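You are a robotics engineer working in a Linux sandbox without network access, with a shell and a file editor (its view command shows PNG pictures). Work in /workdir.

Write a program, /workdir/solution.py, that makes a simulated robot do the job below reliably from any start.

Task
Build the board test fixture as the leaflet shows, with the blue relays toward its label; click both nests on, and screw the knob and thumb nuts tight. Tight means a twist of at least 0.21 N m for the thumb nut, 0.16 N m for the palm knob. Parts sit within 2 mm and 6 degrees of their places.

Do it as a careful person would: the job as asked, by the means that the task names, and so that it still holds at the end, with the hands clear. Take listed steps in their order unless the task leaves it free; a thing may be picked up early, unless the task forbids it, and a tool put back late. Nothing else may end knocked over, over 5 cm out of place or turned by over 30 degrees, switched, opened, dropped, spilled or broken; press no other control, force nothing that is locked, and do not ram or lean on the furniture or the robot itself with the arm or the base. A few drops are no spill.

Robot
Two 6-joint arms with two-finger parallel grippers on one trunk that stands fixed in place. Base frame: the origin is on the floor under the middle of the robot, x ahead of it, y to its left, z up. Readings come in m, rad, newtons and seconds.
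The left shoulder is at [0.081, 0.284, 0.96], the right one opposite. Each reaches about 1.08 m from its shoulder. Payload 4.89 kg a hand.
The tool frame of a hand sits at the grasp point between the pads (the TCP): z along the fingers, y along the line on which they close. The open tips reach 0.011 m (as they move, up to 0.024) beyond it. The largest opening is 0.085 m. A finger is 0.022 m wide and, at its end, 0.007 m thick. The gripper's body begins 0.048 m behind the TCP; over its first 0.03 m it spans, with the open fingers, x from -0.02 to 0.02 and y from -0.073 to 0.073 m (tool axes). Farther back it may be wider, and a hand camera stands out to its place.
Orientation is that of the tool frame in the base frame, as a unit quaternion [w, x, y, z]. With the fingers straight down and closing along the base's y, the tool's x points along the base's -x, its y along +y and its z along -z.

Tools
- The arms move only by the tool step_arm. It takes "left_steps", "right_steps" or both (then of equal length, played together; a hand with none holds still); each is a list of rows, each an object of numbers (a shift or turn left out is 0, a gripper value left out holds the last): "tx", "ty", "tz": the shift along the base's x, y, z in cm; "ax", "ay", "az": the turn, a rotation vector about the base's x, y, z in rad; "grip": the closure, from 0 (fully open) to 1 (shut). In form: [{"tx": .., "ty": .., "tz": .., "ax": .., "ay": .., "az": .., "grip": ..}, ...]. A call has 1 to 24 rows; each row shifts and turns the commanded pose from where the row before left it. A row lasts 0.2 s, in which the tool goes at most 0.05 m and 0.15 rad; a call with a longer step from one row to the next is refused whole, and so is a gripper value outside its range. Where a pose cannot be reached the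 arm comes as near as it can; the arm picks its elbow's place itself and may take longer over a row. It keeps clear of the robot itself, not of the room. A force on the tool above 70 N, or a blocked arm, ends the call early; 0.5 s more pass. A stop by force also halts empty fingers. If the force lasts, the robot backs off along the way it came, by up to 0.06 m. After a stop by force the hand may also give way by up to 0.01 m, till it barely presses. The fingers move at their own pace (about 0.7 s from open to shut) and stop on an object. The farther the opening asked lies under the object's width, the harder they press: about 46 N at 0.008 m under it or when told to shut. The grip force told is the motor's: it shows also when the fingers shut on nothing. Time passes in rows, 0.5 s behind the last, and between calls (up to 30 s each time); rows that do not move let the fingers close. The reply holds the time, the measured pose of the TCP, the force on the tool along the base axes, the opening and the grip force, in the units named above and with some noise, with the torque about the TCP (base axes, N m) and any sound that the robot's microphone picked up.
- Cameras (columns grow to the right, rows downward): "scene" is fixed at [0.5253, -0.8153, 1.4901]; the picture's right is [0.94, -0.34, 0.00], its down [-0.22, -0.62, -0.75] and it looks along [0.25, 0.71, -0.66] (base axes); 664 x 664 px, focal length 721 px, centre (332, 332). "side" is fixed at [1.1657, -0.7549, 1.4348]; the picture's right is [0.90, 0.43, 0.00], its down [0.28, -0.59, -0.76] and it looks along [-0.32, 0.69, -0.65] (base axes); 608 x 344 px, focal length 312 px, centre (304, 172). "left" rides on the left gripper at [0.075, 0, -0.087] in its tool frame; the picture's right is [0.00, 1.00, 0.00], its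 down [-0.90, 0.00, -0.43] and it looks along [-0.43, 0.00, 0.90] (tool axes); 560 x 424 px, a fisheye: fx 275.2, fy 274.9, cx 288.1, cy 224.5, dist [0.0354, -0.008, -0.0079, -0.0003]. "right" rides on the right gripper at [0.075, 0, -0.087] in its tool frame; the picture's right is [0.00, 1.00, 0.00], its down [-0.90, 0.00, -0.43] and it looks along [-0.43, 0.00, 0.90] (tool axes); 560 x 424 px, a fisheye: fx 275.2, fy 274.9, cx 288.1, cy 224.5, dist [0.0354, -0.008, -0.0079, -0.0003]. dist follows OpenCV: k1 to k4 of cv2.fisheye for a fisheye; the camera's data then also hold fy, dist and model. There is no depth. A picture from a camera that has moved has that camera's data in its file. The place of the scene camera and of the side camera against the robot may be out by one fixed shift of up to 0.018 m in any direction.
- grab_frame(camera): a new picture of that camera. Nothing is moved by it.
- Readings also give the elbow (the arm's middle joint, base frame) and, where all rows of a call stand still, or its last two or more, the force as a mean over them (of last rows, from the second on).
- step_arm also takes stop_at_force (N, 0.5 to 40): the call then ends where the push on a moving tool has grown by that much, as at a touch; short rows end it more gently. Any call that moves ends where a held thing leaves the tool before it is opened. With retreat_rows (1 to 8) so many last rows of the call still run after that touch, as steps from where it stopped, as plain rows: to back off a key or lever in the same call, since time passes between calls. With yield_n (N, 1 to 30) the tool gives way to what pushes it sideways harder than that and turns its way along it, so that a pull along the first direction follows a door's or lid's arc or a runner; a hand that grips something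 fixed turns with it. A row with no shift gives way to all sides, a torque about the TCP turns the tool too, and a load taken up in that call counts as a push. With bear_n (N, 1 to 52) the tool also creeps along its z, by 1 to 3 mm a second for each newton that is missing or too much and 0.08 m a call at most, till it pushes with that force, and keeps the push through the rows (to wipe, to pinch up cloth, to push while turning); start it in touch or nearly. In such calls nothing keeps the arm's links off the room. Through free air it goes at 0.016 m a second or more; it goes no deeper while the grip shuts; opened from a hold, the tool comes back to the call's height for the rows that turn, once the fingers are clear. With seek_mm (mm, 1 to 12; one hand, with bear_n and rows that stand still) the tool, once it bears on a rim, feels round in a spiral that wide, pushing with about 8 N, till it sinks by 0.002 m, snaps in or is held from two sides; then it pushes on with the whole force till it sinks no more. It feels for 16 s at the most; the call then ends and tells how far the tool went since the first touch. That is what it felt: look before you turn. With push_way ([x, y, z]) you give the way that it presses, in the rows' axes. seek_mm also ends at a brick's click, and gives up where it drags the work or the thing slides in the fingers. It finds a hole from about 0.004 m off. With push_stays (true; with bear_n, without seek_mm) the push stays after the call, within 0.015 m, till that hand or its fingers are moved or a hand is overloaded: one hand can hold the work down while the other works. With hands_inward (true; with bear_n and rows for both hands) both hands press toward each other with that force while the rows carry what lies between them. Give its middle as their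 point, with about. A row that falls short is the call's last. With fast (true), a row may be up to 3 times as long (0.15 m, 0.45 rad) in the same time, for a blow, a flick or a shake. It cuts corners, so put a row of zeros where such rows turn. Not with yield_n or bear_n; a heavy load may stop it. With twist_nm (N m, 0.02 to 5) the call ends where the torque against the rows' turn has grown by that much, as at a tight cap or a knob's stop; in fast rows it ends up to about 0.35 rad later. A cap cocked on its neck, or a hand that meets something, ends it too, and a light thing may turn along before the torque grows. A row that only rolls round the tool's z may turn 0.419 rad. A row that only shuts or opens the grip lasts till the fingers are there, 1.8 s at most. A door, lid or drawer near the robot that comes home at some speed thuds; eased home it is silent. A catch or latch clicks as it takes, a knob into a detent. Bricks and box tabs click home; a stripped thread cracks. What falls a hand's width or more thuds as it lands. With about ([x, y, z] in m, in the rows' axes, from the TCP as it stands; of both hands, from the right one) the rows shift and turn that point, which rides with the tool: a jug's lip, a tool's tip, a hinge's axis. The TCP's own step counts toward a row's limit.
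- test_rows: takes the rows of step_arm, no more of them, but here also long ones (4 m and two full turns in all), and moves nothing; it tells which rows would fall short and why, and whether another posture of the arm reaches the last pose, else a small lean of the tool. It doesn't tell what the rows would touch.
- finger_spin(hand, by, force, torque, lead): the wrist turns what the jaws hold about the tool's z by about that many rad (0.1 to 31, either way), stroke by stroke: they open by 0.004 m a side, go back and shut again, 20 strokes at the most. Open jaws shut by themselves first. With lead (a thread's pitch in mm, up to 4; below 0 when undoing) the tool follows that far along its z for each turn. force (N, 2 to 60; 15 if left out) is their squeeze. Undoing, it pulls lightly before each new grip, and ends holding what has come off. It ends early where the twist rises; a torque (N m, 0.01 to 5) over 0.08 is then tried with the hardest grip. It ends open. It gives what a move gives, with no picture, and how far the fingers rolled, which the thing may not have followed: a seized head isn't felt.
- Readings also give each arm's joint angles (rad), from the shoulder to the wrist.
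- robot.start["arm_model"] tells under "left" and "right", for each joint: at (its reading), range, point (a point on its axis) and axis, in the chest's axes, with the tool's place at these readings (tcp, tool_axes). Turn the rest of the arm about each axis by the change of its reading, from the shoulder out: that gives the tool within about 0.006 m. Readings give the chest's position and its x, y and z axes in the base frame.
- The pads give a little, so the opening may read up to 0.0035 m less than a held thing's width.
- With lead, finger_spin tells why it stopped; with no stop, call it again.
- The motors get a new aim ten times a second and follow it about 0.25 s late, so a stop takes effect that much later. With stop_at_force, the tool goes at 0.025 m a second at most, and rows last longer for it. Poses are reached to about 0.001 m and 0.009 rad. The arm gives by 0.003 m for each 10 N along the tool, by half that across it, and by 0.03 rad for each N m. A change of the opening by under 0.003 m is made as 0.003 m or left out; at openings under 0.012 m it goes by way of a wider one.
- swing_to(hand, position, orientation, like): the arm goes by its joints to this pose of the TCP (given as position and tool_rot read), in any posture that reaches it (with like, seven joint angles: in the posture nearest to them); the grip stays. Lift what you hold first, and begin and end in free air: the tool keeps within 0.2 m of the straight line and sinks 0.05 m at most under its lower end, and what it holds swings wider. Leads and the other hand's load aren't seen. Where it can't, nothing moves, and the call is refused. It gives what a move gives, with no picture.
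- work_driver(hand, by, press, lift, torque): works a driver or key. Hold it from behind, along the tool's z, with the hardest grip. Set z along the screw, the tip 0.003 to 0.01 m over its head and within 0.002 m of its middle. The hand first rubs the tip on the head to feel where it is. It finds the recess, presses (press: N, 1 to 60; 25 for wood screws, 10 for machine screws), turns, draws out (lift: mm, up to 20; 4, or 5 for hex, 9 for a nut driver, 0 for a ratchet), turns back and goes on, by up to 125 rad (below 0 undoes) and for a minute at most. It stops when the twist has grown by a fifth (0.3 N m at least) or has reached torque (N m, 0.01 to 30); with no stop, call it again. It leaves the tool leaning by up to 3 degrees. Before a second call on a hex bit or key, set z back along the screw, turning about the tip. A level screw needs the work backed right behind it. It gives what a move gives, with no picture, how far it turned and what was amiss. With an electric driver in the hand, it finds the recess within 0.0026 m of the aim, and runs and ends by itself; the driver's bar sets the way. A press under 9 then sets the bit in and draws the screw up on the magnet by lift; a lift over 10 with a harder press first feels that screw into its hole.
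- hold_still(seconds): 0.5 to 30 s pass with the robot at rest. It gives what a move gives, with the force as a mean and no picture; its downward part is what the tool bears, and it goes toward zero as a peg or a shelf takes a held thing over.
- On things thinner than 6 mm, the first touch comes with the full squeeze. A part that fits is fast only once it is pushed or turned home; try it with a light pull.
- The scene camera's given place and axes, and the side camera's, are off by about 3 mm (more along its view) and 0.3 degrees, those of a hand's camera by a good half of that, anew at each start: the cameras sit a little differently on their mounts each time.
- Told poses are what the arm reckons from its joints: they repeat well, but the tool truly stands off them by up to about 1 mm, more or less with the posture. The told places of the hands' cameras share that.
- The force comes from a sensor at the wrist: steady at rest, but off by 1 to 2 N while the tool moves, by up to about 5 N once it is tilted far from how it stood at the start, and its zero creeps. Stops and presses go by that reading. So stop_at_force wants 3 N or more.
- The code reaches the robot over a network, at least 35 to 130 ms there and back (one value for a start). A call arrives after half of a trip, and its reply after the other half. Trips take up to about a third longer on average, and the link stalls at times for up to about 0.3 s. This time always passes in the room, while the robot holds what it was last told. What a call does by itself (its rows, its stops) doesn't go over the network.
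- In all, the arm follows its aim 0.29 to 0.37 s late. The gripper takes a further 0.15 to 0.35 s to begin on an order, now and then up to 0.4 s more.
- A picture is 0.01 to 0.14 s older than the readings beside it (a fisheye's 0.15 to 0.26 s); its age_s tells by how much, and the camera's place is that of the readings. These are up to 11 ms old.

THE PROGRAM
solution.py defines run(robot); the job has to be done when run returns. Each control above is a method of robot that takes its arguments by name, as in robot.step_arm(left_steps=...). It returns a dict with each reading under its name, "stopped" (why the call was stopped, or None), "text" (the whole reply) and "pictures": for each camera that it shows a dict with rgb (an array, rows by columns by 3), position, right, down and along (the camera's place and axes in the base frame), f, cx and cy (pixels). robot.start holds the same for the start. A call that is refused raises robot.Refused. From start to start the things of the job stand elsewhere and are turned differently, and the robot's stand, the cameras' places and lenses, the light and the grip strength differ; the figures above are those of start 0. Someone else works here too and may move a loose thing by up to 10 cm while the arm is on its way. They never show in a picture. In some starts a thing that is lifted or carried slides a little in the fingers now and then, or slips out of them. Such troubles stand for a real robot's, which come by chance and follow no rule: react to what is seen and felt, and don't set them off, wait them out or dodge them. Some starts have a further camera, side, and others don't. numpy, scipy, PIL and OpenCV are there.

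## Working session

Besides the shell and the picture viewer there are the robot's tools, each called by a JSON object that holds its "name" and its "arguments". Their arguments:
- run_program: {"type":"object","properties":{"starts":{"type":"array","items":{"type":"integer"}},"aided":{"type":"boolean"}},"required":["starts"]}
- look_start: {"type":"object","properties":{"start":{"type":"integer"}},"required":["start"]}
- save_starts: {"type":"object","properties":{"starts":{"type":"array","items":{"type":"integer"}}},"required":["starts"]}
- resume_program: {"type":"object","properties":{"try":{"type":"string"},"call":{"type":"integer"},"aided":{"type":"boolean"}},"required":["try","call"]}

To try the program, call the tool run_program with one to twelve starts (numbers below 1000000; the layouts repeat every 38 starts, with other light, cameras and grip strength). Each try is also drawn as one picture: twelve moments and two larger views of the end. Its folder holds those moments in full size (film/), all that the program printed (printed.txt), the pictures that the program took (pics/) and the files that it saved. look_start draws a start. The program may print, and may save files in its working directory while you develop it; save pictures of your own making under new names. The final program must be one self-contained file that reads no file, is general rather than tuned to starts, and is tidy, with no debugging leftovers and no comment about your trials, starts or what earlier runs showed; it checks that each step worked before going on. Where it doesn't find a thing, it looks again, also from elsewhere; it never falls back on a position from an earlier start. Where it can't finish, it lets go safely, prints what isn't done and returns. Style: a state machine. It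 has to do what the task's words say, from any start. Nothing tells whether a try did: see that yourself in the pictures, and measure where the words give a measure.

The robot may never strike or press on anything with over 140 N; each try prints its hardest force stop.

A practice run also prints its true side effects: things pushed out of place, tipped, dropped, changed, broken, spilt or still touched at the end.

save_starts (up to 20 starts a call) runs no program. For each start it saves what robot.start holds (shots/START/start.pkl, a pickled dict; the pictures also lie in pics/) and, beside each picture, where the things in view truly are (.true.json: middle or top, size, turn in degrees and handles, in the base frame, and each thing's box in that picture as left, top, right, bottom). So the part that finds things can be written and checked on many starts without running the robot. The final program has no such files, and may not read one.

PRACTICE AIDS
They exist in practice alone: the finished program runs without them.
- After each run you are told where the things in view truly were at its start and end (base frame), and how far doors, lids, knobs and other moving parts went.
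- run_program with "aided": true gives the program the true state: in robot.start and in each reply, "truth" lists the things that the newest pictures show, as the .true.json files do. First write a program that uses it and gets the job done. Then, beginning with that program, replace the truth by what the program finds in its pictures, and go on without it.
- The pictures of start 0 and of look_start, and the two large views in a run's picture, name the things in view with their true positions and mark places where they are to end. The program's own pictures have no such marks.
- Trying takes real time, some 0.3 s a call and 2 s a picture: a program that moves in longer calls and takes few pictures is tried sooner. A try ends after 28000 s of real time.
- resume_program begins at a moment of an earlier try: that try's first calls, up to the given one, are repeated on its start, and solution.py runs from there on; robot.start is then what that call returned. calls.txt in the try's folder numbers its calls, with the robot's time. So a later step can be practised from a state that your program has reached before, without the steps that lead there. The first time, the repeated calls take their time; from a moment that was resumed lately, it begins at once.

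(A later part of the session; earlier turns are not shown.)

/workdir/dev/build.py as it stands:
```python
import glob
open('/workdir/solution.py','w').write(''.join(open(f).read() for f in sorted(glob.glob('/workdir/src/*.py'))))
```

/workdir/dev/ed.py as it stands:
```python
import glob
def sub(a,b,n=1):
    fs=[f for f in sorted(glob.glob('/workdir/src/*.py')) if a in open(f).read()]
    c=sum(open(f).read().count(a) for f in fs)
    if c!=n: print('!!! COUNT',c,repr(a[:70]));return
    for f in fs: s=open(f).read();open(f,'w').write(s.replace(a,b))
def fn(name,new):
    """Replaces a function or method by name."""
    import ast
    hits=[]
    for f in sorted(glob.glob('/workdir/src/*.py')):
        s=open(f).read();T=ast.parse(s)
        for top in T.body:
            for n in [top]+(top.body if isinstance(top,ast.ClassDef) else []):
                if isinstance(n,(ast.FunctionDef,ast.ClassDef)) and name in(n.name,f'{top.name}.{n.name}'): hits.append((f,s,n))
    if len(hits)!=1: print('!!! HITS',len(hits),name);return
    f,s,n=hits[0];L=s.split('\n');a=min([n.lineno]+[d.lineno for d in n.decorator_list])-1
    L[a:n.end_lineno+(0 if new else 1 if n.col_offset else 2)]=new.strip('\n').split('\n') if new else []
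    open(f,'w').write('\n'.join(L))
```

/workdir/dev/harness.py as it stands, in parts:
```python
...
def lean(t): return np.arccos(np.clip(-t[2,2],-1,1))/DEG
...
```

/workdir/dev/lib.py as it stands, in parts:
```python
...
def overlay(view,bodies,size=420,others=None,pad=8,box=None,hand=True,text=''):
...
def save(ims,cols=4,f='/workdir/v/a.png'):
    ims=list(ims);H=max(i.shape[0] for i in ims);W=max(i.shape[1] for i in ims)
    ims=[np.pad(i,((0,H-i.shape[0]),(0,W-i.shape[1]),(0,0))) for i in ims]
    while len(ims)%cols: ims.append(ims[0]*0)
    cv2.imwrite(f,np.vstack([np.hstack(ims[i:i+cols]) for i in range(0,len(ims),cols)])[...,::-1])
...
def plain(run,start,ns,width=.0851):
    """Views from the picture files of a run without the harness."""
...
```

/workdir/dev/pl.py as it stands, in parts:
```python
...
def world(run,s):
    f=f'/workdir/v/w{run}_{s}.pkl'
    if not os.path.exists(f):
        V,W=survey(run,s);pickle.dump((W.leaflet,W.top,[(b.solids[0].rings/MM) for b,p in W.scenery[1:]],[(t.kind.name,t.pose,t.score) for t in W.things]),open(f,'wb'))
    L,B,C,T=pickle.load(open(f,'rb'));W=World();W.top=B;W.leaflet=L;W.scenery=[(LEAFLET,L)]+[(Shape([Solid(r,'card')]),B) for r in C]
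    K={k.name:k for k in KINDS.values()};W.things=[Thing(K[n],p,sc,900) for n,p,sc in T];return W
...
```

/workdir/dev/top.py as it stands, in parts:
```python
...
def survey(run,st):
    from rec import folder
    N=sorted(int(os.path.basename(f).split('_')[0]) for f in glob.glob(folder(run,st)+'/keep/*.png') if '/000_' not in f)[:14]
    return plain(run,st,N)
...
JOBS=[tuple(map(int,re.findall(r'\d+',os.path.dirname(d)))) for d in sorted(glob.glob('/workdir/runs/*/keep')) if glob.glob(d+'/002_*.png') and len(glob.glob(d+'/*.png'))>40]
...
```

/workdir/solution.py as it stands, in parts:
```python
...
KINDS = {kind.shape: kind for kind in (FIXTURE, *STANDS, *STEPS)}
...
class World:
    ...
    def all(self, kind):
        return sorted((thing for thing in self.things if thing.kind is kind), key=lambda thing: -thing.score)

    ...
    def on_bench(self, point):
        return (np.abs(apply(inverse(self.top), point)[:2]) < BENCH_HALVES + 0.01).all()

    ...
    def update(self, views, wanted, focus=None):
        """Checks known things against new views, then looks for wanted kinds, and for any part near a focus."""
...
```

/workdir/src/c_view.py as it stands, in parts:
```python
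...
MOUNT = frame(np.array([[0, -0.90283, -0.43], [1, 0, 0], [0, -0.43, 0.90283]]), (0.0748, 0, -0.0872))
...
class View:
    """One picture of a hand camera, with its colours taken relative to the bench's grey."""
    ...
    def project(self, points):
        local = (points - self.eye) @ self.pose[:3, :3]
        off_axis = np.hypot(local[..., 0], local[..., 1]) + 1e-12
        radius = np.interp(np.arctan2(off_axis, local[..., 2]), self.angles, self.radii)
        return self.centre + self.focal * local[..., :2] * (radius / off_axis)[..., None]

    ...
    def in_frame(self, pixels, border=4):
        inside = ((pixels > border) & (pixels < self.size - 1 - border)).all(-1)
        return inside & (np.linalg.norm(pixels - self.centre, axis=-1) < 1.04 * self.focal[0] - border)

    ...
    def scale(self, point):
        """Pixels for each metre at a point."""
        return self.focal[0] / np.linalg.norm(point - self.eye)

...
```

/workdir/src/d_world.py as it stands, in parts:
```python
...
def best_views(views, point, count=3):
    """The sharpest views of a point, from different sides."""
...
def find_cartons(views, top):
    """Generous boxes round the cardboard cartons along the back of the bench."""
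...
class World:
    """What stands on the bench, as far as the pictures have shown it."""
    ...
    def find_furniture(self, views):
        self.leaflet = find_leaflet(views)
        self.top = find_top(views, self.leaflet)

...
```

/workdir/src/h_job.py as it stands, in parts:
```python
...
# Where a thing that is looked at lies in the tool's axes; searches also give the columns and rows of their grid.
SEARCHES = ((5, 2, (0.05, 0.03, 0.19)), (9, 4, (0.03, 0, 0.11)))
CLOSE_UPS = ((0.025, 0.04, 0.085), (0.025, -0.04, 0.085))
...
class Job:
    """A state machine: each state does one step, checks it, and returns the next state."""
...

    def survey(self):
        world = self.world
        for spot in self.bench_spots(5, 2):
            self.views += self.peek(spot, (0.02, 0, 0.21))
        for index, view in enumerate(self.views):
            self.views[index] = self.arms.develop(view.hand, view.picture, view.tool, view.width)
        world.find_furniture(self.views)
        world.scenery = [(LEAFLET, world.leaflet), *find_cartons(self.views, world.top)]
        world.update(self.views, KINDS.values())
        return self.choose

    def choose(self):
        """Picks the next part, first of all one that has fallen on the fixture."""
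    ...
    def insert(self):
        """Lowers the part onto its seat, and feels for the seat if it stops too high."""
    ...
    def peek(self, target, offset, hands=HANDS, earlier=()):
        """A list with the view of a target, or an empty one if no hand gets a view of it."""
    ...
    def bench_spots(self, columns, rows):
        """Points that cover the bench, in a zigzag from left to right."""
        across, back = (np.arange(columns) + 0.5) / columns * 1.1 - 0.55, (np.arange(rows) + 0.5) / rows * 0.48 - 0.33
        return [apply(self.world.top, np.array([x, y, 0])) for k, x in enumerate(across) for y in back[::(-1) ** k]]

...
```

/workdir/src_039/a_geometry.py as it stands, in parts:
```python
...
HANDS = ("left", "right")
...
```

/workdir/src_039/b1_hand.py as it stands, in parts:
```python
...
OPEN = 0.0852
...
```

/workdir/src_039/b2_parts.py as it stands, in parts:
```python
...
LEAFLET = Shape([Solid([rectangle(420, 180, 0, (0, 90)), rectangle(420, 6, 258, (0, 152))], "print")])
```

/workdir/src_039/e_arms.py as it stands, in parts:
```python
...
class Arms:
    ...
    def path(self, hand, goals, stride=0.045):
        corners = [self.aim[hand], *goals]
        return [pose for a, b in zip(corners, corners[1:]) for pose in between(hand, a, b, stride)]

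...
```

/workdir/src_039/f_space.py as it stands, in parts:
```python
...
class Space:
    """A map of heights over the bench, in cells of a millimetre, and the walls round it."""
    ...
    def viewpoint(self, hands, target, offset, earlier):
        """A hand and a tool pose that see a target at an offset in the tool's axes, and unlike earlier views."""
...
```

```bash
cd /workdir && cat > /tmp/e.py <<'E'
import sys;sys.path.insert(0,'dev')
from ed import *
sub('''        world.scenery = [(LEAFLET, world.leaflet), *find_cartons(self.views, world.top)]
''','''        world.scenery = [(LEAFLET, world.leaflet), *find_cartons(self.views, world.top)]
        for spot in self.bench_spots(9, 4):
            if len(best_views(self.views, spot)) < 2:
                self.views += self.peek(spot, OVERVIEW)
''')
sub("self.views += self.peek(spot, (0.02, 0, 0.21))","self.views += self.peek(spot, OVERVIEW)")
sub("SEARCHES = (","OVERVIEW = (0.02, 0, 0.21)\nSEARCHES = (")
sub('''    def survey(self):
''','''    def survey(self):
        """Looks at every place on the bench from two sides, and notes what stands there."""
''')
E
python3 /tmp/e.py; cat > /tmp/t.py <<'E'
import sys;sys.path.insert(0,'/workdir/dev')
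from top import *
def two(a):
    V=survey(*a);J=Job.__new__(Job);W=J.world=World();W.find_furniture(V);out=[]
    for s in J.bench_spots(9,4):
        if len(best_views(V,s))<2:
            f=Space(W).viewpoint(HANDS,s,OVERVIEW,());out.append((np.round(s[:2]*100).astype(int).tolist(),f and (f[0][0],round(lean(f[1])))))
            if f: v=V[0];V.append(View(f[0],v.picture,f[1],MOUNT,OPEN))
    return a,out
with Pool(2) as p:
    for o in p.map(two,[j for j in JOBS if j[0]>=39 or j[1] in(265,263,264,266,270)],1):
        if o[1]: print(*o)
E
python3 /tmp/t.py
```

```text
(37, 265) [([39, -54], ('r', 0))]
(39, 280) [([38, -54], ('r', 0))]
(41, 283) [([39, -53], ('r', 0))]
(41, 286) [([34, -48], ('r', 0))]
(41, 287) [([24, -59], ('l', 48))]
(41, 289) [([24, -59], ('l', 48))]
```

```bash
cd /workdir && cat > /tmp/e.py <<'E'
import sys;sys.path.insert(0,'dev')
from ed import *
sub('''        for spot in self.bench_spots(9, 4):
            if len(best_views(self.views, spot)) < 2:
                self.views += self.peek(spot, OVERVIEW)
''','')
sub("Looks at every place on the bench from two sides, and notes what stands there.","Looks over all the bench, and notes what stands there.")
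E
python3 /tmp/e.py; python3 dev/build.py; diff solution.py runs/039_start282/solution.py | grep '^<'; awk 'length>120' solution.py; cat dev/sv.py; cat > /tmp/t.py <<'E'
import sys;sys.path.insert(0,'/workdir/dev')
from top import *
def two(a):
    run,st,fr=a
    V=survey(run,st);W=World();W.fringe=fr;W.find_furniture(V);W.scenery=[(LEAFLET,W.leaflet),*find_cartons(V,W.top)];W.update(V,KINDS.values())
    return a,len(W.things),[(k.name,len(W.all(k))) for k in KINDS.values() if len(W.all(k))!=len(k.places)],[(t.kind.name,round(float(t.score),2)) for t in W.things if t.score<.65 or not W.on_bench(t.middle)]
with Pool(2) as p:
    for o in p.map(two,[(41,283,.01),(41,283,.13),(39,280,.01),(41,286,.13),(41,287,.13),(39,278,.13),(41,291,.13),(41,292,.13)],1): print(*o)
E
python3 /tmp/t.py
```

```text
< VIVID, TINTS = ("red", "green", "blue"), ("reddish", "yellowish")
<         if name in TINTS:
<             return ramp(self.contrast[..., 1 + TINTS.index(name)] / self.brightness, -0.1, 0.1)
<     tones = np.float32(np.dstack([paint_at(views, name, spots) for name in ("light", *TINTS)]))
<     ends, front = grid((-1, 1), np.linspace(-0.55, 0.2, 12), [0]), grid(np.linspace(-0.95, 0.95, 30), [-1], [0])
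<     usual = aligned(leaflet, Z, Z) @ shift((0, -0.13, BENCH - leaflet[2, 3]))
<         unusual = np.abs((inverse(usual) @ poses)[:, 1, 3])
<         return ((across + sharp - 2 * within) * (outer.sum(-1) > 0.05)).mean(1) - unusual
<     return sweep(merit, usual, (0.16, 0.07, 15 * DEG))
<         self.berth, self.fringe, self.unsafe = 0.055, 0.01, []
<     def on_bench(self, point, margin=0.01):
<         return (np.abs(apply(inverse(self.top), point)[:2]) < BENCH_HALVES + margin).all()
<                 if 0.15 < size < 10 and view.scale(point) > 560 and self.on_bench(point, self.fringe):
< OVERVIEW = (0.02, 0, 0.21)
<         """Looks over all the bench, and notes what stands there."""
<             self.views += self.peek(spot, OVERVIEW)
<         world.fringe += 0.06
"""sv.py RUN...: replays the surveys and compares the finds with the recorded ones."""
import sys;sys.path.insert(0,'/workdir/dev')
from harness import *
import re
from multiprocessing import Pool
def one(a):
    d=[d for d in snaps(*a) if d['state']=='choose'][0];t0=time.process_time()
    J=replay(*a,d['n']);W=J.world
    new=[(t.kind.name,t.pose,t.score) for t in W.things+([J.part] if J.part and J.part not in W.things else [])]
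    lone=lambda A,B:[(x[0],round(float(x[2]),2)) for x in A if not any(y[0]==x[0] and np.linalg.norm((x[1]-y[1])[:2,3])<.005 for y in B)]
    return f"{a[1]} {[(round(float(x[2]),2),round(float(x[1][2,2]))) for x in new if x[0]=='press plate']} +{lone(new,d['things'])} -{lone(d['things'],new)} {time.process_time()-t0:.0f}s"
jobs=[tuple(map(int,re.findall(r'\d+',d))) for r in sys.argv[1:] for d in sorted(glob.glob(f'/workdir/runs/{int(r):03d}_*'))]
with Pool(2) as p: print(' | '.join(p.map(one,jobs)).replace(' +[]','').replace(' -[]',''))
(41, 283, 0.01) 21 [] []
(41, 283, 0.13) 21 [] []
(39, 280, 0.01) 21 [] [('pillar', 0.54)]
(41, 286, 0.13) 20 [('thumb nut', 1)] [('relay board', 0.57)]
(41, 287, 0.13) 22 [('presser pin', 3)] [('presser pin', 0.59), ('presser pin', 0.58)]
(39, 278, 0.13) 21 [] []
(41, 291, 0.13) 21 [] []
(41, 292, 0.13) 21 [] []
```

```bash
cd /workdir && cp -r src src_042
```

```text
(no output)
```

{"name": "run_program", "arguments": {"starts": [295,296,297,298,299,300,301,302,303,304,305,321]}}

```text
start 295: the program ran to its end; ended at 1454 s after 754 calls; force stops 0; side effects: none; picture: runs/042_start295/film.png
truly, at the start (base frame, m): fixture base middle [0.74, -0.033, 0.791], turned -154.0 degrees; relay board middle [0.72, -0.187, 0.748], turned -33.0 degrees; brass pillar middle [0.899, 0.07, 0.76], turned 121.0 degrees; brass pillar middle [0.945, 0.204, 0.76], turned -47.0 degrees; brass pillar middle [0.808, 0.41, 0.76], turned 114.0 degrees; brass pillar middle [0.989, 0.195, 0.76], turned -174.0 degrees; probe plate middle [0.923, -0.333, 0.764], turned -89.0 degrees; press plate middle [0.833, -0.335, 0.769], turned -89.0 degrees; probe block middle [0.905, -0.087, 0.749], turned 33.0 degrees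; spring sleeve middle [0.739, 0.329, 0.755], turned -162.0 degrees; presser pin middle [0.676, 0.402, 0.756], turned -159.0 degrees; probe block middle [0.719, 0.185, 0.749], turned 44.0 degrees; spring sleeve middle [0.868, 0.44, 0.755], turned 137.0 degrees; presser pin middle [0.759, 0.179, 0.756], turned 177.0 degrees; board nest middle [0.996, 0.282, 0.745], turned 15.0 degrees; thumb nut middle [0.643, -0.274, 0.747], turned 9.0 degrees
truly, at the end (base frame, m): fixture base middle [0.74, -0.033, 0.791], turned -154.0 degrees; relay board middle [0.74, -0.033, 0.768], turned -153.0 degrees; brass pillar middle [0.685, -0.039, 0.77], turned 25.0 degrees; brass pillar middle [0.795, -0.027, 0.77], turned 13.0 degrees; brass pillar middle [0.702, -0.073, 0.77], turned 145.0 degrees; probe plate middle [0.74, -0.033, 0.787], turned 26.0 degrees; press plate middle [0.74, -0.033, 0.83], turned 26.0 degrees; probe block middle [0.717, -0.045, 0.79], turned 26.0 degrees; spring sleeve middle [0.806, 0.0, 0.806], turned -175.0 degrees; presser pin middle [0.763, -0.021, 0.822], turned 170.0 degrees; probe block middle [0.763, -0.022, 0.79], turned 27.0 degrees; spring sleeve middle [0.673, -0.066, 0.806], turned -171.0 degrees; presser pin middle [0.717, -0.045, 0.823], turned 162.0 degrees; board nest middle [0.716, -0.045, 0.796], turned 26.0 degrees; thumb nut middle [0.674, -0.066, 0.836], turned 54.0 degrees; board nest middle [0.763, -0.022, 0.796], turned -153.0 degrees
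The fixture is built.

start 296: the program ran to its end; ended at 1434 s after 746 calls; force stops 0; side effects: none; picture: runs/042_start296/film.png
truly, at the start (base frame, m): fixture base middle [0.605, -0.032, 0.791], turned 178.0 degrees; relay board middle [0.652, -0.439, 0.748], turned 43.0 degrees; brass pillar middle [0.542, 0.284, 0.76], turned -155.0 degrees; brass pillar middle [0.82, 0.34, 0.76], turned 8.0 degrees; brass pillar middle [0.635, 0.052, 0.76], turned 42.0 degrees; brass pillar middle [0.678, 0.383, 0.76], turned -28.0 degrees; probe plate middle [0.794, -0.274, 0.764], turned -91.0 degrees; press plate middle [0.704, -0.273, 0.769], turned -91.0 degrees; probe block middle [0.577, 0.1, 0.749], turned -66.0 degrees; spring sleeve middle [0.533, 0.184, 0.755], turned 49.0 degrees; presser pin middle [0.755, 0.075, 0.756], turned 103.0 degrees; probe block middle [0.803, -0.02, 0.749], turned -74.0 degrees; spring sleeve middle [0.668, 0.329, 0.755], turned 141.0 degrees; presser pin middle [0.774, -0.061, 0.756], turned 90.0 degrees; board nest middle [0.94, 0.38, 0.745], turned -8.0 degrees; thumb nut middle [0.649, -0.145, 0.747], turned -105.0 degrees
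truly, at the end (base frame, m): fixture base middle [0.605, -0.032, 0.791], turned 178.0 degrees; relay board middle [0.605, -0.033, 0.768], turned 178.0 degrees; brass pillar middle [0.656, -0.053, 0.77], turned -120.0 degrees; brass pillar middle [0.658, -0.016, 0.77], turned -34.0 degrees; brass pillar middle [0.554, -0.011, 0.77], turned 26.0 degrees; brass pillar middle [0.552, -0.049, 0.77], turned -60.0 degrees; probe plate middle [0.605, -0.033, 0.787], turned 178.0 degrees; press plate middle [0.605, -0.033, 0.83], turned 178.0 degrees; probe block middle [0.631, -0.034, 0.79], turned -2.0 degrees; spring sleeve middle [0.679, -0.036, 0.806], turned 29.0 degrees; presser pin middle [0.579, -0.031, 0.823], turned 143.0 degrees; probe block middle [0.579, -0.032, 0.79], turned -2.0 degrees; spring sleeve middle [0.531, -0.03, 0.806], turned 112.0 degrees; presser pin middle [0.641, -0.038, 0.816], turned 142.0 degrees; board nest middle [0.579, -0.032, 0.797], turned -2.0 degrees; thumb nut middle [0.531, -0.029, 0.836], turned 179.0 degrees
The fixture is built.

start 297: the program ran to its end; ended at 1424 s after 731 calls; force stops 0; side effects: none; picture: runs/042_start297/film.png
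truly, at the start (base frame, m): fixture base middle [0.851, -0.099, 0.791], turned 103.0 degrees; relay board middle [0.621, -0.068, 0.748], turned -61.0 degrees; brass pillar middle [0.948, 0.086, 0.76], turned 97.0 degrees; brass pillar middle [0.884, 0.036, 0.76], turned -10.0 degrees; brass pillar middle [0.733, 0.181, 0.76], turned -46.0 degrees; brass pillar middle [0.867, 0.307, 0.76], turned -112.0 degrees; probe plate middle [0.791, -0.307, 0.764], turned -91.0 degrees; press plate middle [0.701, -0.306, 0.769], turned -91.0 degrees; probe block middle [0.642, 0.07, 0.749], turned -84.0 degrees; spring sleeve middle [0.675, 0.158, 0.755], turned -122.0 degrees; presser pin middle [0.846, 0.042, 0.756], turned 169.0 degrees; probe block middle [0.614, 0.147, 0.749], turned -50.0 degrees; spring sleeve middle [0.715, 0.007, 0.755], turned -39.0 degrees; presser pin middle [0.623, 0.41, 0.756], turned 67.0 degrees; board nest middle [0.703, -0.089, 0.745], turned -54.0 degrees; thumb nut middle [0.849, -0.441, 0.747], turned -64.0 degrees
truly, at the end (base frame, m): fixture base middle [0.851, -0.099, 0.791], turned 103.0 degrees; relay board middle [0.851, -0.1, 0.768], turned 103.0 degrees; brass pillar middle [0.857, -0.044, 0.77], turned 87.0 degrees; brass pillar middle [0.844, -0.154, 0.77], turned -40.0 degrees; brass pillar middle [0.881, -0.145, 0.77], turned 77.0 degrees; brass pillar middle [0.821, -0.053, 0.77], turned -63.0 degrees; probe plate middle [0.851, -0.1, 0.787], turned 103.0 degrees; press plate middle [0.85, -0.099, 0.83], turned 103.0 degrees; probe block middle [0.857, -0.125, 0.79], turned 103.0 degrees; spring sleeve middle [0.868, -0.172, 0.806], turned -128.0 degrees; presser pin middle [0.856, -0.125, 0.823], turned 121.0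 degrees; probe block middle [0.845, -0.074, 0.79], turned 103.0 degrees; spring sleeve middle [0.834, -0.027, 0.806], turned -41.0 degrees; presser pin middle [0.845, -0.074, 0.823], turned -61.0 degrees; board nest middle [0.857, -0.125, 0.796], turned -77.0 degrees; thumb nut middle [0.867, -0.171, 0.836], turned -80.0 degrees
The fixture is built.

start 298: the program ran to its end; ended at 1824 s after 943 calls; force stops 0; side effects: none; picture: runs/042_start298/film.png
truly, at the start (base frame, m): fixture base middle [0.725, 0.05, 0.791], turned -90.0 degrees; relay board middle [0.524, -0.186, 0.752], turned -47.0 degrees; brass pillar middle [0.549, 0.409, 0.76], turned 167.0 degrees; brass pillar middle [0.634, 0.486, 0.76], turned -167.0 degrees; brass pillar middle [0.546, 0.232, 0.76], turned 120.0 degrees; brass pillar middle [0.627, 0.043, 0.76], turned -41.0 degrees; probe plate middle [0.765, -0.206, 0.764], turned -91.0 degrees; press plate middle [0.675, -0.205, 0.769], turned -91.0 degrees; probe block middle [0.866, 0.155, 0.749], turned 118.0 degrees; spring sleeve middle [0.836, -0.029, 0.755], turned -54.0 degrees; presser pin middle [0.657, 0.191, 0.756], turned 10.0 degrees; probe block middle [0.864, 0.057, 0.749], turned 147.0 degrees; spring sleeve middle [0.896, 0.274, 0.755], turned 139.0 degrees; presser pin middle [0.662, 0.271, 0.756], turned 78.0 degrees; board nest middle [0.796, 0.479, 0.745], turned 149.0 degrees; thumb nut middle [0.569, -0.044, 0.747], turned 36.0 degrees
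truly, at the end (base frame, m): fixture base middle [0.725, 0.05, 0.791], turned -90.0 degrees; relay board middle [0.725, 0.05, 0.768], turned -90.0 degrees; brass pillar middle [0.744, 0.102, 0.77], turned 112.0 degrees; brass pillar middle [0.706, -0.002, 0.77], turned 75.0 degrees; brass pillar middle [0.706, 0.102, 0.77], turned -14.0 degrees; probe plate middle [0.725, 0.05, 0.787], turned -90.0 degrees; press plate middle [0.725, 0.05, 0.83], turned -90.0 degrees; probe block middle [0.725, 0.024, 0.79], turned 89.0 degrees; spring sleeve middle [0.725, -0.024, 0.806], turned -62.0 degrees; presser pin middle [0.725, 0.076, 0.823], turned -9.0 degrees; probe block middle [0.725, 0.076, 0.79], turned 90.0 degrees; presser pin middle [0.725, 0.024, 0.823], turned 41.0 degrees; board nest middle [0.725, 0.076, 0.796], turned 90.0 degrees; thumb nut middle [0.725, -0.024, 0.836], turned -50.0 degrees; board nest middle [0.725, 0.024, 0.796], turned -91.0 degrees; thumb nut middle [0.725, 0.124, 0.836], turned -22.0 degrees
grasp: the nest has moved
The fixture is built.

start 299: the program ran to its end; ended at 1561 s after 806 calls; force stops 0; side effects: none; picture: runs/042_start299/film.png
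truly, at the start (base frame, m): fixture base middle [0.62, -0.052, 0.791], turned -108.0 degrees; relay board middle [0.494, -0.133, 0.748], turned -90.0 degrees; brass pillar middle [0.796, 0.195, 0.76], turned 64.0 degrees; brass pillar middle [0.764, 0.36, 0.76], turned -77.0 degrees; brass pillar middle [0.61, 0.355, 0.76], turned -65.0 degrees; brass pillar middle [0.788, 0.236, 0.76], turned -12.0 degrees; probe plate middle [0.746, -0.268, 0.764], turned -90.0 degrees; press plate middle [0.656, -0.268, 0.769], turned -90.0 degrees; probe block middle [0.782, 0.019, 0.749], turned 40.0 degrees; spring sleeve middle [0.67, 0.371, 0.755], turned 40.0 degrees; presser pin middle [0.599, 0.191, 0.756], turned -89.0 degrees; probe block middle [0.495, 0.025, 0.749], turned -160.0 degrees; spring sleeve middle [0.608, 0.146, 0.755], turned 94.0 degrees; presser pin middle [0.507, 0.162, 0.756], turned -170.0 degrees; board nest middle [0.539, 0.269, 0.745], turned 1.0 degrees; thumb nut middle [0.62, -0.508, 0.747], turned -158.0 degrees
truly, at the end (base frame, m): fixture base middle [0.62, -0.052, 0.791], turned -108.0 degrees; relay board middle [0.62, -0.053, 0.768], turned -108.0 degrees; brass pillar middle [0.586, -0.096, 0.77], turned -122.0 degrees; brass pillar middle [0.618, 0.003, 0.77], turned -32.0 degrees; probe plate middle [0.62, -0.052, 0.787], turned -108.0 degrees; press plate middle [0.62, -0.052, 0.83], turned -108.0 degrees; probe block middle [0.612, -0.077, 0.79], turned 70.0 degrees; spring sleeve middle [0.597, -0.123, 0.806], turned -2.0 degrees; presser pin middle [0.612, -0.077, 0.823], turned -92.0 degrees; probe block middle [0.628, -0.028, 0.79], turned -108.0 degrees; spring sleeve middle [0.642, 0.018, 0.806], turned 84.0 degrees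; presser pin middle [0.628, -0.027, 0.823], turned 169.0 degrees; board nest middle [0.628, -0.028, 0.796], turned -108.0 degrees; thumb nut middle [0.597, -0.123, 0.836], turned 146.0 degrees; board nest middle [0.612, -0.077, 0.796], turned -110.0 degrees; thumb nut middle [0.643, 0.018, 0.836], turned 177.0 degrees
carry: the relay board slipped out
grasp: the pillar slipped out
The fixture is built.

start 300: the program ran to its end; ended at 1435 s after 762 calls; force stops 0; side effects: none; picture: runs/042_start300/film.png
truly, at the start (base frame, m): fixture base middle [0.79, -0.017, 0.791], turned -57.0 degrees; relay board middle [0.751, -0.44, 0.748], turned 2.0 degrees; brass pillar middle [0.698, 0.251, 0.771], turned 36.0 degrees; brass pillar middle [0.883, 0.35, 0.76], turned -150.0 degrees; brass pillar middle [0.632, 0.151, 0.76], turned 91.0 degrees; brass pillar middle [0.681, 0.17, 0.76], turned -45.0 degrees; probe plate middle [0.843, -0.268, 0.764], turned -81.0 degrees; press plate middle [0.754, -0.282, 0.769], turned -81.0 degrees; probe block middle [0.569, -0.094, 0.749], turned 37.0 degrees; spring sleeve middle [0.921, 0.095, 0.755], turned -150.0 degrees; presser pin middle [0.881, 0.172, 0.756], turned -141.0 degrees; probe block middle [0.618, 0.255, 0.749], turned -158.0 degrees; spring sleeve middle [0.645, 0.387, 0.755], turned 154.0 degrees; presser pin middle [0.628, 0.094, 0.756], turned 54.0 degrees; board nest middle [1.031, 0.244, 0.745], turned 161.0 degrees; thumb nut middle [0.771, -0.543, 0.747], turned 28.0 degrees
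truly, at the end (base frame, m): fixture base middle [0.79, -0.017, 0.791], turned -58.0 degrees; relay board middle [0.79, -0.018, 0.768], turned -58.0 degrees; brass pillar middle [0.746, 0.016, 0.77], turned -42.0 degrees; brass pillar middle [0.802, -0.072, 0.77], turned -134.0 degrees; brass pillar middle [0.834, -0.051, 0.77], turned 136.0 degrees; probe plate middle [0.79, -0.018, 0.787], turned -58.0 degrees; press plate middle [0.79, -0.017, 0.83], turned -58.0 degrees; probe block middle [0.777, 0.004, 0.79], turned -58.0 degrees; spring sleeve middle [0.829, -0.08, 0.806], turned -170.0 degrees; presser pin middle [0.804, -0.039, 0.823], turned -163.0 degrees; probe block middle [0.805, -0.04, 0.79], turned 122.0 degrees; spring sleeve middle [0.75, 0.045, 0.806], turned 135.0 degrees; presser pin middle [0.776, 0.005, 0.823], turned 51.0 degrees; board nest middle [0.804, -0.039, 0.797], turned 122.0 degrees; thumb nut middle [0.75, 0.045, 0.836], turned 29.0 degrees; board nest middle [0.776, 0.004, 0.797], turned 122.0 degrees
carry: the pillar slipped out
The fixture is built.

start 301: the program ran to its end; ended at 1567 s after 795 calls; force stops 0; side effects: none; picture: runs/042_start301/film.png
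truly, at the start (base frame, m): fixture base middle [0.857, 0.039, 0.791], turned 28.0 degrees; relay board middle [0.645, -0.17, 0.752], turned -43.0 degrees; brass pillar middle [0.873, 0.357, 0.76], turned -31.0 degrees; brass pillar middle [0.689, 0.213, 0.746], turned -175.0 degrees; brass pillar middle [0.829, 0.39, 0.76], turned -104.0 degrees; brass pillar middle [0.864, 0.412, 0.76], turned 42.0 degrees; probe plate middle [0.885, -0.165, 0.764], turned -65.0 degrees; press plate middle [0.804, -0.203, 0.769], turned -65.0 degrees; probe block middle [0.664, 0.047, 0.749], turned -148.0 degrees; spring sleeve middle [0.601, 0.233, 0.755], turned -91.0 degrees; presser pin middle [1.025, 0.262, 0.756], turned 45.0 degrees; probe block middle [0.659, 0.004, 0.749], turned 93.0 degrees; spring sleeve middle [0.603, 0.065, 0.755], turned 60.0 degrees; presser pin middle [0.758, 0.413, 0.756], turned 160.0 degrees; board nest middle [0.688, 0.171, 0.745], turned 86.0 degrees; thumb nut middle [0.783, -0.475, 0.747], turned 149.0 degrees
truly, at the end (base frame, m): fixture base middle [0.857, 0.039, 0.791], turned 28.0 degrees; relay board middle [0.857, 0.038, 0.768], turned 28.0 degrees; brass pillar middle [0.802, 0.031, 0.77], turned -166.0 degrees; brass pillar middle [0.912, 0.047, 0.77], turned 134.0 degrees; brass pillar middle [0.82, -0.003, 0.77], turned -138.0 degrees; brass pillar middle [0.894, 0.08, 0.77], turned -17.0 degrees; probe plate middle [0.857, 0.039, 0.787], turned 28.0 degrees; press plate middle [0.857, 0.039, 0.83], turned 28.0 degrees; probe block middle [0.835, 0.026, 0.79], turned -152.0 degrees; spring sleeve middle [0.922, 0.074, 0.806], turned -130.0 degrees; presser pin middle [0.88, 0.051, 0.823], turned 40.0 degrees; probe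 block middle [0.88, 0.051, 0.79], turned -151.0 degrees; spring sleeve middle [0.792, 0.004, 0.806], turned 60.0 degrees; presser pin middle [0.834, 0.027, 0.823], turned 134.0 degrees; board nest middle [0.835, 0.026, 0.796], turned -152.0 degrees; thumb nut middle [0.922, 0.074, 0.836], turned 67.0 degrees
The fixture is built.

start 302: the program ran to its end; ended at 1367 s after 746 calls; force stops 0; side effects: none; picture: runs/042_start302/film.png
truly, at the start (base frame, m): fixture base middle [0.783, -0.037, 0.791], turned 103.0 degrees; relay board middle [0.786, -0.429, 0.748], turned -129.0 degrees; brass pillar middle [0.696, 0.144, 0.771], turned 148.0 degrees; brass pillar middle [0.709, 0.182, 0.76], turned -130.0 degrees; brass pillar middle [0.902, 0.115, 0.76], turned -2.0 degrees; brass pillar middle [0.616, 0.153, 0.76], turned -23.0 degrees; probe plate middle [0.905, -0.263, 0.764], turned -92.0 degrees; press plate middle [0.815, -0.26, 0.769], turned -92.0 degrees; probe block middle [0.947, -0.027, 0.749], turned 170.0 degrees; spring sleeve middle [0.668, 0.028, 0.755], turned -36.0 degrees; presser pin middle [0.759, 0.205, 0.756], turned 45.0 degrees; probe block middle [1.027, 0.302, 0.749], turned 146.0 degrees; spring sleeve middle [0.895, -0.055, 0.755], turned -126.0 degrees; presser pin middle [0.753, 0.314, 0.756], turned 177.0 degrees; board nest middle [0.71, 0.145, 0.745], turned -3.0 degrees; thumb nut middle [0.666, -0.136, 0.747], turned 74.0 degrees
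truly, at the end (base frame, m): fixture base middle [0.783, -0.037, 0.791], turned 103.0 degrees; relay board middle [0.783, -0.037, 0.768], turned 103.0 degrees; brass pillar middle [0.813, -0.084, 0.77], turned 178.0 degrees; brass pillar middle [0.776, -0.092, 0.77], turned -152.0 degrees; brass pillar middle [0.753, 0.009, 0.77], turned 56.0 degrees; brass pillar middle [0.79, 0.017, 0.77], turned -31.0 degrees; probe plate middle [0.783, -0.037, 0.787], turned -77.0 degrees; press plate middle [0.783, -0.038, 0.83], turned -77.0 degrees; probe block middle [0.778, -0.012, 0.79], turned 103.0 degrees; spring sleeve middle [0.799, -0.11, 0.806], turned -52.0 degrees; presser pin middle [0.789, -0.063, 0.823], turned 13.0 degrees; probe block middle [0.789, -0.063, 0.79], turned 103.0 degrees; spring sleeve middle [0.767, 0.035, 0.806], turned -113.0 degrees; presser pin middle [0.778, -0.012, 0.823], turned 173.0 degrees; board nest middle [0.777, -0.012, 0.797], turned -77.0 degrees; thumb nut middle [0.766, 0.035, 0.836], turned 104.0 degrees
The fixture is built.

start 303: the program ran to its end; ended at 1354 s after 742 calls; force stops 0; side effects: none; picture: runs/042_start303/film.png
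truly, at the start (base frame, m): fixture base middle [0.451, -0.007, 0.791], turned -171.0 degrees; relay board middle [0.518, -0.142, 0.748], turned 30.0 degrees; brass pillar middle [0.517, 0.301, 0.76], turned -134.0 degrees; brass pillar middle [0.708, 0.257, 0.76], turned 39.0 degrees; brass pillar middle [0.437, 0.099, 0.76], turned 50.0 degrees; brass pillar middle [0.715, -0.129, 0.76], turned -13.0 degrees; probe plate middle [0.634, -0.274, 0.764], turned -83.0 degrees; press plate middle [0.544, -0.285, 0.769], turned -83.0 degrees; probe block middle [0.759, 0.292, 0.749], turned -172.0 degrees; spring sleeve middle [0.447, -0.149, 0.755], turned -88.0 degrees; presser pin middle [0.58, 0.1, 0.756], turned 73.0 degrees; probe block middle [0.641, 0.053, 0.749], turned 129.0 degrees; spring sleeve middle [0.723, -0.047, 0.755], turned -27.0 degrees; presser pin middle [0.792, 0.201, 0.756], turned -144.0 degrees; board nest middle [0.453, 0.171, 0.745], turned -30.0 degrees; thumb nut middle [0.804, -0.341, 0.747], turned 42.0 degrees
truly, at the end (base frame, m): fixture base middle [0.451, -0.008, 0.791], turned -171.0 degrees; relay board middle [0.451, -0.008, 0.768], turned -171.0 degrees; brass pillar middle [0.402, -0.035, 0.77], turned -156.0 degrees; brass pillar middle [0.499, 0.019, 0.77], turned 2.0 degrees; brass pillar middle [0.397, 0.003, 0.77], turned 39.0 degrees; brass pillar middle [0.505, -0.019, 0.77], turned 22.0 degrees; probe plate middle [0.451, -0.008, 0.787], turned 9.0 degrees; press plate middle [0.451, -0.007, 0.83], turned 9.0 degrees; probe block middle [0.476, -0.004, 0.79], turned -171.0 degrees; spring sleeve middle [0.524, 0.004, 0.806], turned -86.0 degrees; presser pin middle [0.477, -0.003, 0.823], turned 80.0 degrees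; probe block middle [0.425, -0.012, 0.79], turned -171.0 degrees; spring sleeve middle [0.378, -0.019, 0.806], turned -12.0 degrees; presser pin middle [0.425, -0.011, 0.823], turned -165.0 degrees; board nest middle [0.425, -0.012, 0.797], turned 9.0 degrees; thumb nut middle [0.378, -0.019, 0.836], turned 79.0 degrees
The fixture is built.

start 304: the program ran to its end; ended at 1433 s after 725 calls; force stops 0; side effects: none; picture: runs/042_start304/film.png
truly, at the start (base frame, m): fixture base middle [0.787, -0.049, 0.791], turned -16.0 degrees; relay board middle [0.826, -0.411, 0.748], turned 70.0 degrees; brass pillar middle [0.699, 0.334, 0.771], turned -49.0 degrees; brass pillar middle [0.786, 0.132, 0.76], turned -132.0 degrees; brass pillar middle [0.723, 0.098, 0.76], turned 93.0 degrees; brass pillar middle [0.638, 0.151, 0.76], turned 19.0 degrees; probe plate middle [0.961, -0.264, 0.764], turned -98.0 degrees; press plate middle [0.872, -0.251, 0.769], turned -98.0 degrees; probe block middle [0.633, 0.265, 0.749], turned 123.0 degrees; spring sleeve middle [0.759, 0.069, 0.755], turned -101.0 degrees; presser pin middle [0.816, 0.416, 0.756], turned -131.0 degrees; probe block middle [0.865, 0.432, 0.749], turned -3.0 degrees; spring sleeve middle [0.679, 0.184, 0.755], turned 175.0 degrees; presser pin middle [0.727, 0.194, 0.756], turned 142.0 degrees; board nest middle [0.71, 0.315, 0.745], turned -90.0 degrees; thumb nut middle [0.924, -0.415, 0.747], turned 111.0 degrees
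truly, at the end (base frame, m): fixture base middle [0.787, -0.049, 0.791], turned -16.0 degrees; relay board middle [0.787, -0.049, 0.768], turned -16.0 degrees; brass pillar middle [0.732, -0.054, 0.77], turned -105.0 degrees; brass pillar middle [0.832, -0.082, 0.77], turned 15.0 degrees; probe plate middle [0.787, -0.049, 0.787], turned -15.0 degrees; press plate middle [0.787, -0.049, 0.83], turned 164.0 degrees; probe block middle [0.812, -0.056, 0.79], turned 164.0 degrees; spring sleeve middle [0.716, -0.029, 0.806], turned -114.0 degrees; presser pin middle [0.762, -0.042, 0.823], turned -143.0 degrees; probe block middle [0.762, -0.042, 0.79], turned -15.0 degrees; spring sleeve middle [0.858, -0.069, 0.806], turned 156.0 degrees; presser pin middle [0.812, -0.056, 0.823], turned 117.0 degrees; board nest middle [0.812, -0.056, 0.796], turned 164.0 degrees; thumb nut middle [0.858, -0.069, 0.836], turned 70.0 degrees; board nest middle [0.762, -0.042, 0.796], turned -16.0 degrees; thumb nut middle [0.716, -0.029, 0.836], turned 75.0 degrees
The fixture is built.

start 305: the program ran to its end; ended at 1391 s after 729 calls; force stops 0; side effects: none; picture: runs/042_start305/film.png
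truly, at the start (base frame, m): fixture base middle [0.657, -0.067, 0.791], turned 33.0 degrees; relay board middle [0.839, -0.039, 0.748], turned 51.0 degrees; brass pillar middle [0.647, 0.282, 0.768], turned 38.0 degrees; brass pillar middle [0.645, 0.342, 0.746], turned -87.0 degrees; brass pillar middle [0.906, 0.173, 0.76], turned 152.0 degrees; brass pillar middle [0.699, 0.328, 0.76], turned 15.0 degrees; probe plate middle [0.909, -0.282, 0.764], turned -90.0 degrees; press plate middle [0.819, -0.282, 0.769], turned -90.0 degrees; probe block middle [0.579, 0.402, 0.749], turned -114.0 degrees; spring sleeve middle [0.936, 0.313, 0.755], turned -6.0 degrees; presser pin middle [0.95, 0.263, 0.756], turned 31.0 degrees; probe block middle [0.71, 0.079, 0.749], turned -95.0 degrees; spring sleeve middle [0.92, 0.11, 0.755], turned -115.0 degrees; presser pin middle [0.611, 0.1, 0.756], turned -146.0 degrees; board nest middle [0.635, 0.296, 0.745], turned -116.0 degrees; thumb nut middle [0.697, -0.399, 0.747], turned 84.0 degrees
truly, at the end (base frame, m): fixture base middle [0.657, -0.067, 0.791], turned 32.0 degrees; relay board middle [0.657, -0.067, 0.768], turned 32.0 degrees; brass pillar middle [0.623, -0.111, 0.77], turned 21.0 degrees; brass pillar middle [0.603, -0.079, 0.77], turned -133.0 degrees; brass pillar middle [0.711, -0.055, 0.77], turned 78.0 degrees; brass pillar middle [0.691, -0.023, 0.77], turned -14.0 degrees; probe plate middle [0.657, -0.068, 0.787], turned -148.0 degrees; press plate middle [0.657, -0.068, 0.83], turned -147.0 degrees; probe block middle [0.679, -0.054, 0.79], turned -147.0 degrees; spring sleeve middle [0.594, -0.107, 0.806], turned 69.0 degrees; presser pin middle [0.679, -0.054, 0.823], turned 25.0 degrees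; probe block middle [0.635, -0.082, 0.79], turned -148.0 degrees; spring sleeve middle [0.72, -0.028, 0.806], turned -105.0 degrees; presser pin middle [0.635, -0.081, 0.823], turned -162.0 degrees; board nest middle [0.635, -0.081, 0.797], turned -148.0 degrees; thumb nut middle [0.594, -0.107, 0.836], turned -8.0 degrees
grasp: the sleeve has moved
The fixture is built.

start 321: the program ran to its end; ended at 1414 s after 768 calls; force stops 0; side effects: none; picture: runs/042_start321/film.png
truly, at the start (base frame, m): fixture base middle [0.575, -0.05, 0.791], turned -90.0 degrees; relay board middle [0.45, -0.487, 0.748], turned 74.0 degrees; brass pillar middle [0.438, 0.231, 0.76], turned 133.0 degrees; brass pillar middle [0.589, 0.168, 0.763], turned -180.0 degrees; brass pillar middle [0.54, 0.235, 0.76], turned -129.0 degrees; brass pillar middle [0.493, -0.08, 0.76], turned 63.0 degrees; probe plate middle [0.699, -0.3, 0.764], turned -84.0 degrees; press plate middle [0.609, -0.309, 0.769], turned -84.0 degrees; probe block middle [0.39, -0.045, 0.749], turned -154.0 degrees; spring sleeve middle [0.525, 0.366, 0.755], turned 115.0 degrees; presser pin middle [0.42, 0.165, 0.756], turned 11.0 degrees; probe block middle [0.706, -0.078, 0.749], turned 22.0 degrees; spring sleeve middle [0.501, 0.445, 0.755], turned -122.0 degrees; presser pin middle [0.497, 0.076, 0.756], turned -131.0 degrees; board nest middle [0.38, 0.293, 0.745], turned 163.0 degrees; thumb nut middle [0.645, -0.179, 0.747], turned -85.0 degrees
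truly, at the end (base frame, m): fixture base middle [0.575, -0.05, 0.791], turned -90.0 degrees; relay board middle [0.575, -0.05, 0.768], turned -90.0 degrees; brass pillar middle [0.594, 0.002, 0.77], turned 94.0 degrees; brass pillar middle [0.556, 0.002, 0.77], turned -90.0 degrees; brass pillar middle [0.556, -0.102, 0.77], turned -166.0 degrees; brass pillar middle [0.594, -0.102, 0.77], turned 78.0 degrees; probe plate middle [0.575, -0.05, 0.787], turned 90.0 degrees; press plate middle [0.574, -0.05, 0.83], turned 90.0 degrees; probe block middle [0.575, -0.024, 0.79], turned -90.0 degrees; spring sleeve middle [0.575, 0.024, 0.806], turned 82.0 degrees; presser pin middle [0.574, -0.024, 0.823], turned -12.0 degrees; probe block middle [0.575, -0.076, 0.79], turned 91.0 degrees; spring sleeve middle [0.574, -0.124, 0.806], turned -98.0 degrees; presser pin middle [0.574, -0.077, 0.823], turned -148.0 degrees; board nest middle [0.575, -0.024, 0.797], turned 90.0 degrees; thumb nut middle [0.575, 0.024, 0.836], turned 150.0 degrees
carry: the palm knob slipped out
The fixture is built.
```

```bash
cd /workdir; for d in runs/042_*; do [ -d $d/pics ] && mv $d/pics $d/keep; done; K=runs/042_start296/keep; ls $K/*.png | sed 's/.*\///;s/.png//;s/_left/l/;s/_right/r/' | tail -42 | tr '\n' ' '; cat > dev/crop.py <<'E'
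"""crop.py RUN:START x,y,z radius size cols n...: crops of an unrecorded run round a point."""
import sys;sys.path.insert(0,'/workdir/dev')
from harness import *
run,st=sys.argv[1].split(':');C=np.array(eval(sys.argv[2]));r,size,cols=float(sys.argv[3]),int(sys.argv[4]),int(sys.argv[5]);ims=[]
ns=[n for a in sys.argv[6:] for n in (range(int(a.split('-')[0]),int(a.split('-')[-1])+1))]
for v in plain(run,st,ns):
    c=v.project(C);k=r*v.scale(C)
    if v.in_frame(c) and v.scale(C)>1000: ims.append(overlay(v,[],size,box=(*(c-k),*(c+k)),text=str(v.n)))
save(ims,cols);print(len(ims))
E
python3 dev/crop.py 42:296 .62,-.034,.83 .065 220 6 440-1000
```

```text
387r 391r 397r 402l 404l 411r 417r 420r 425r 428l 430l 436r 442r 445r 450r 453r 456r 458r 460r 464r 470r 473r 482r 540r 544l 547l 553r 559r 562r 570l 599l 603r 605r 609r 615r 618r 626r 648r 653r 704r 759r 788l 22
```

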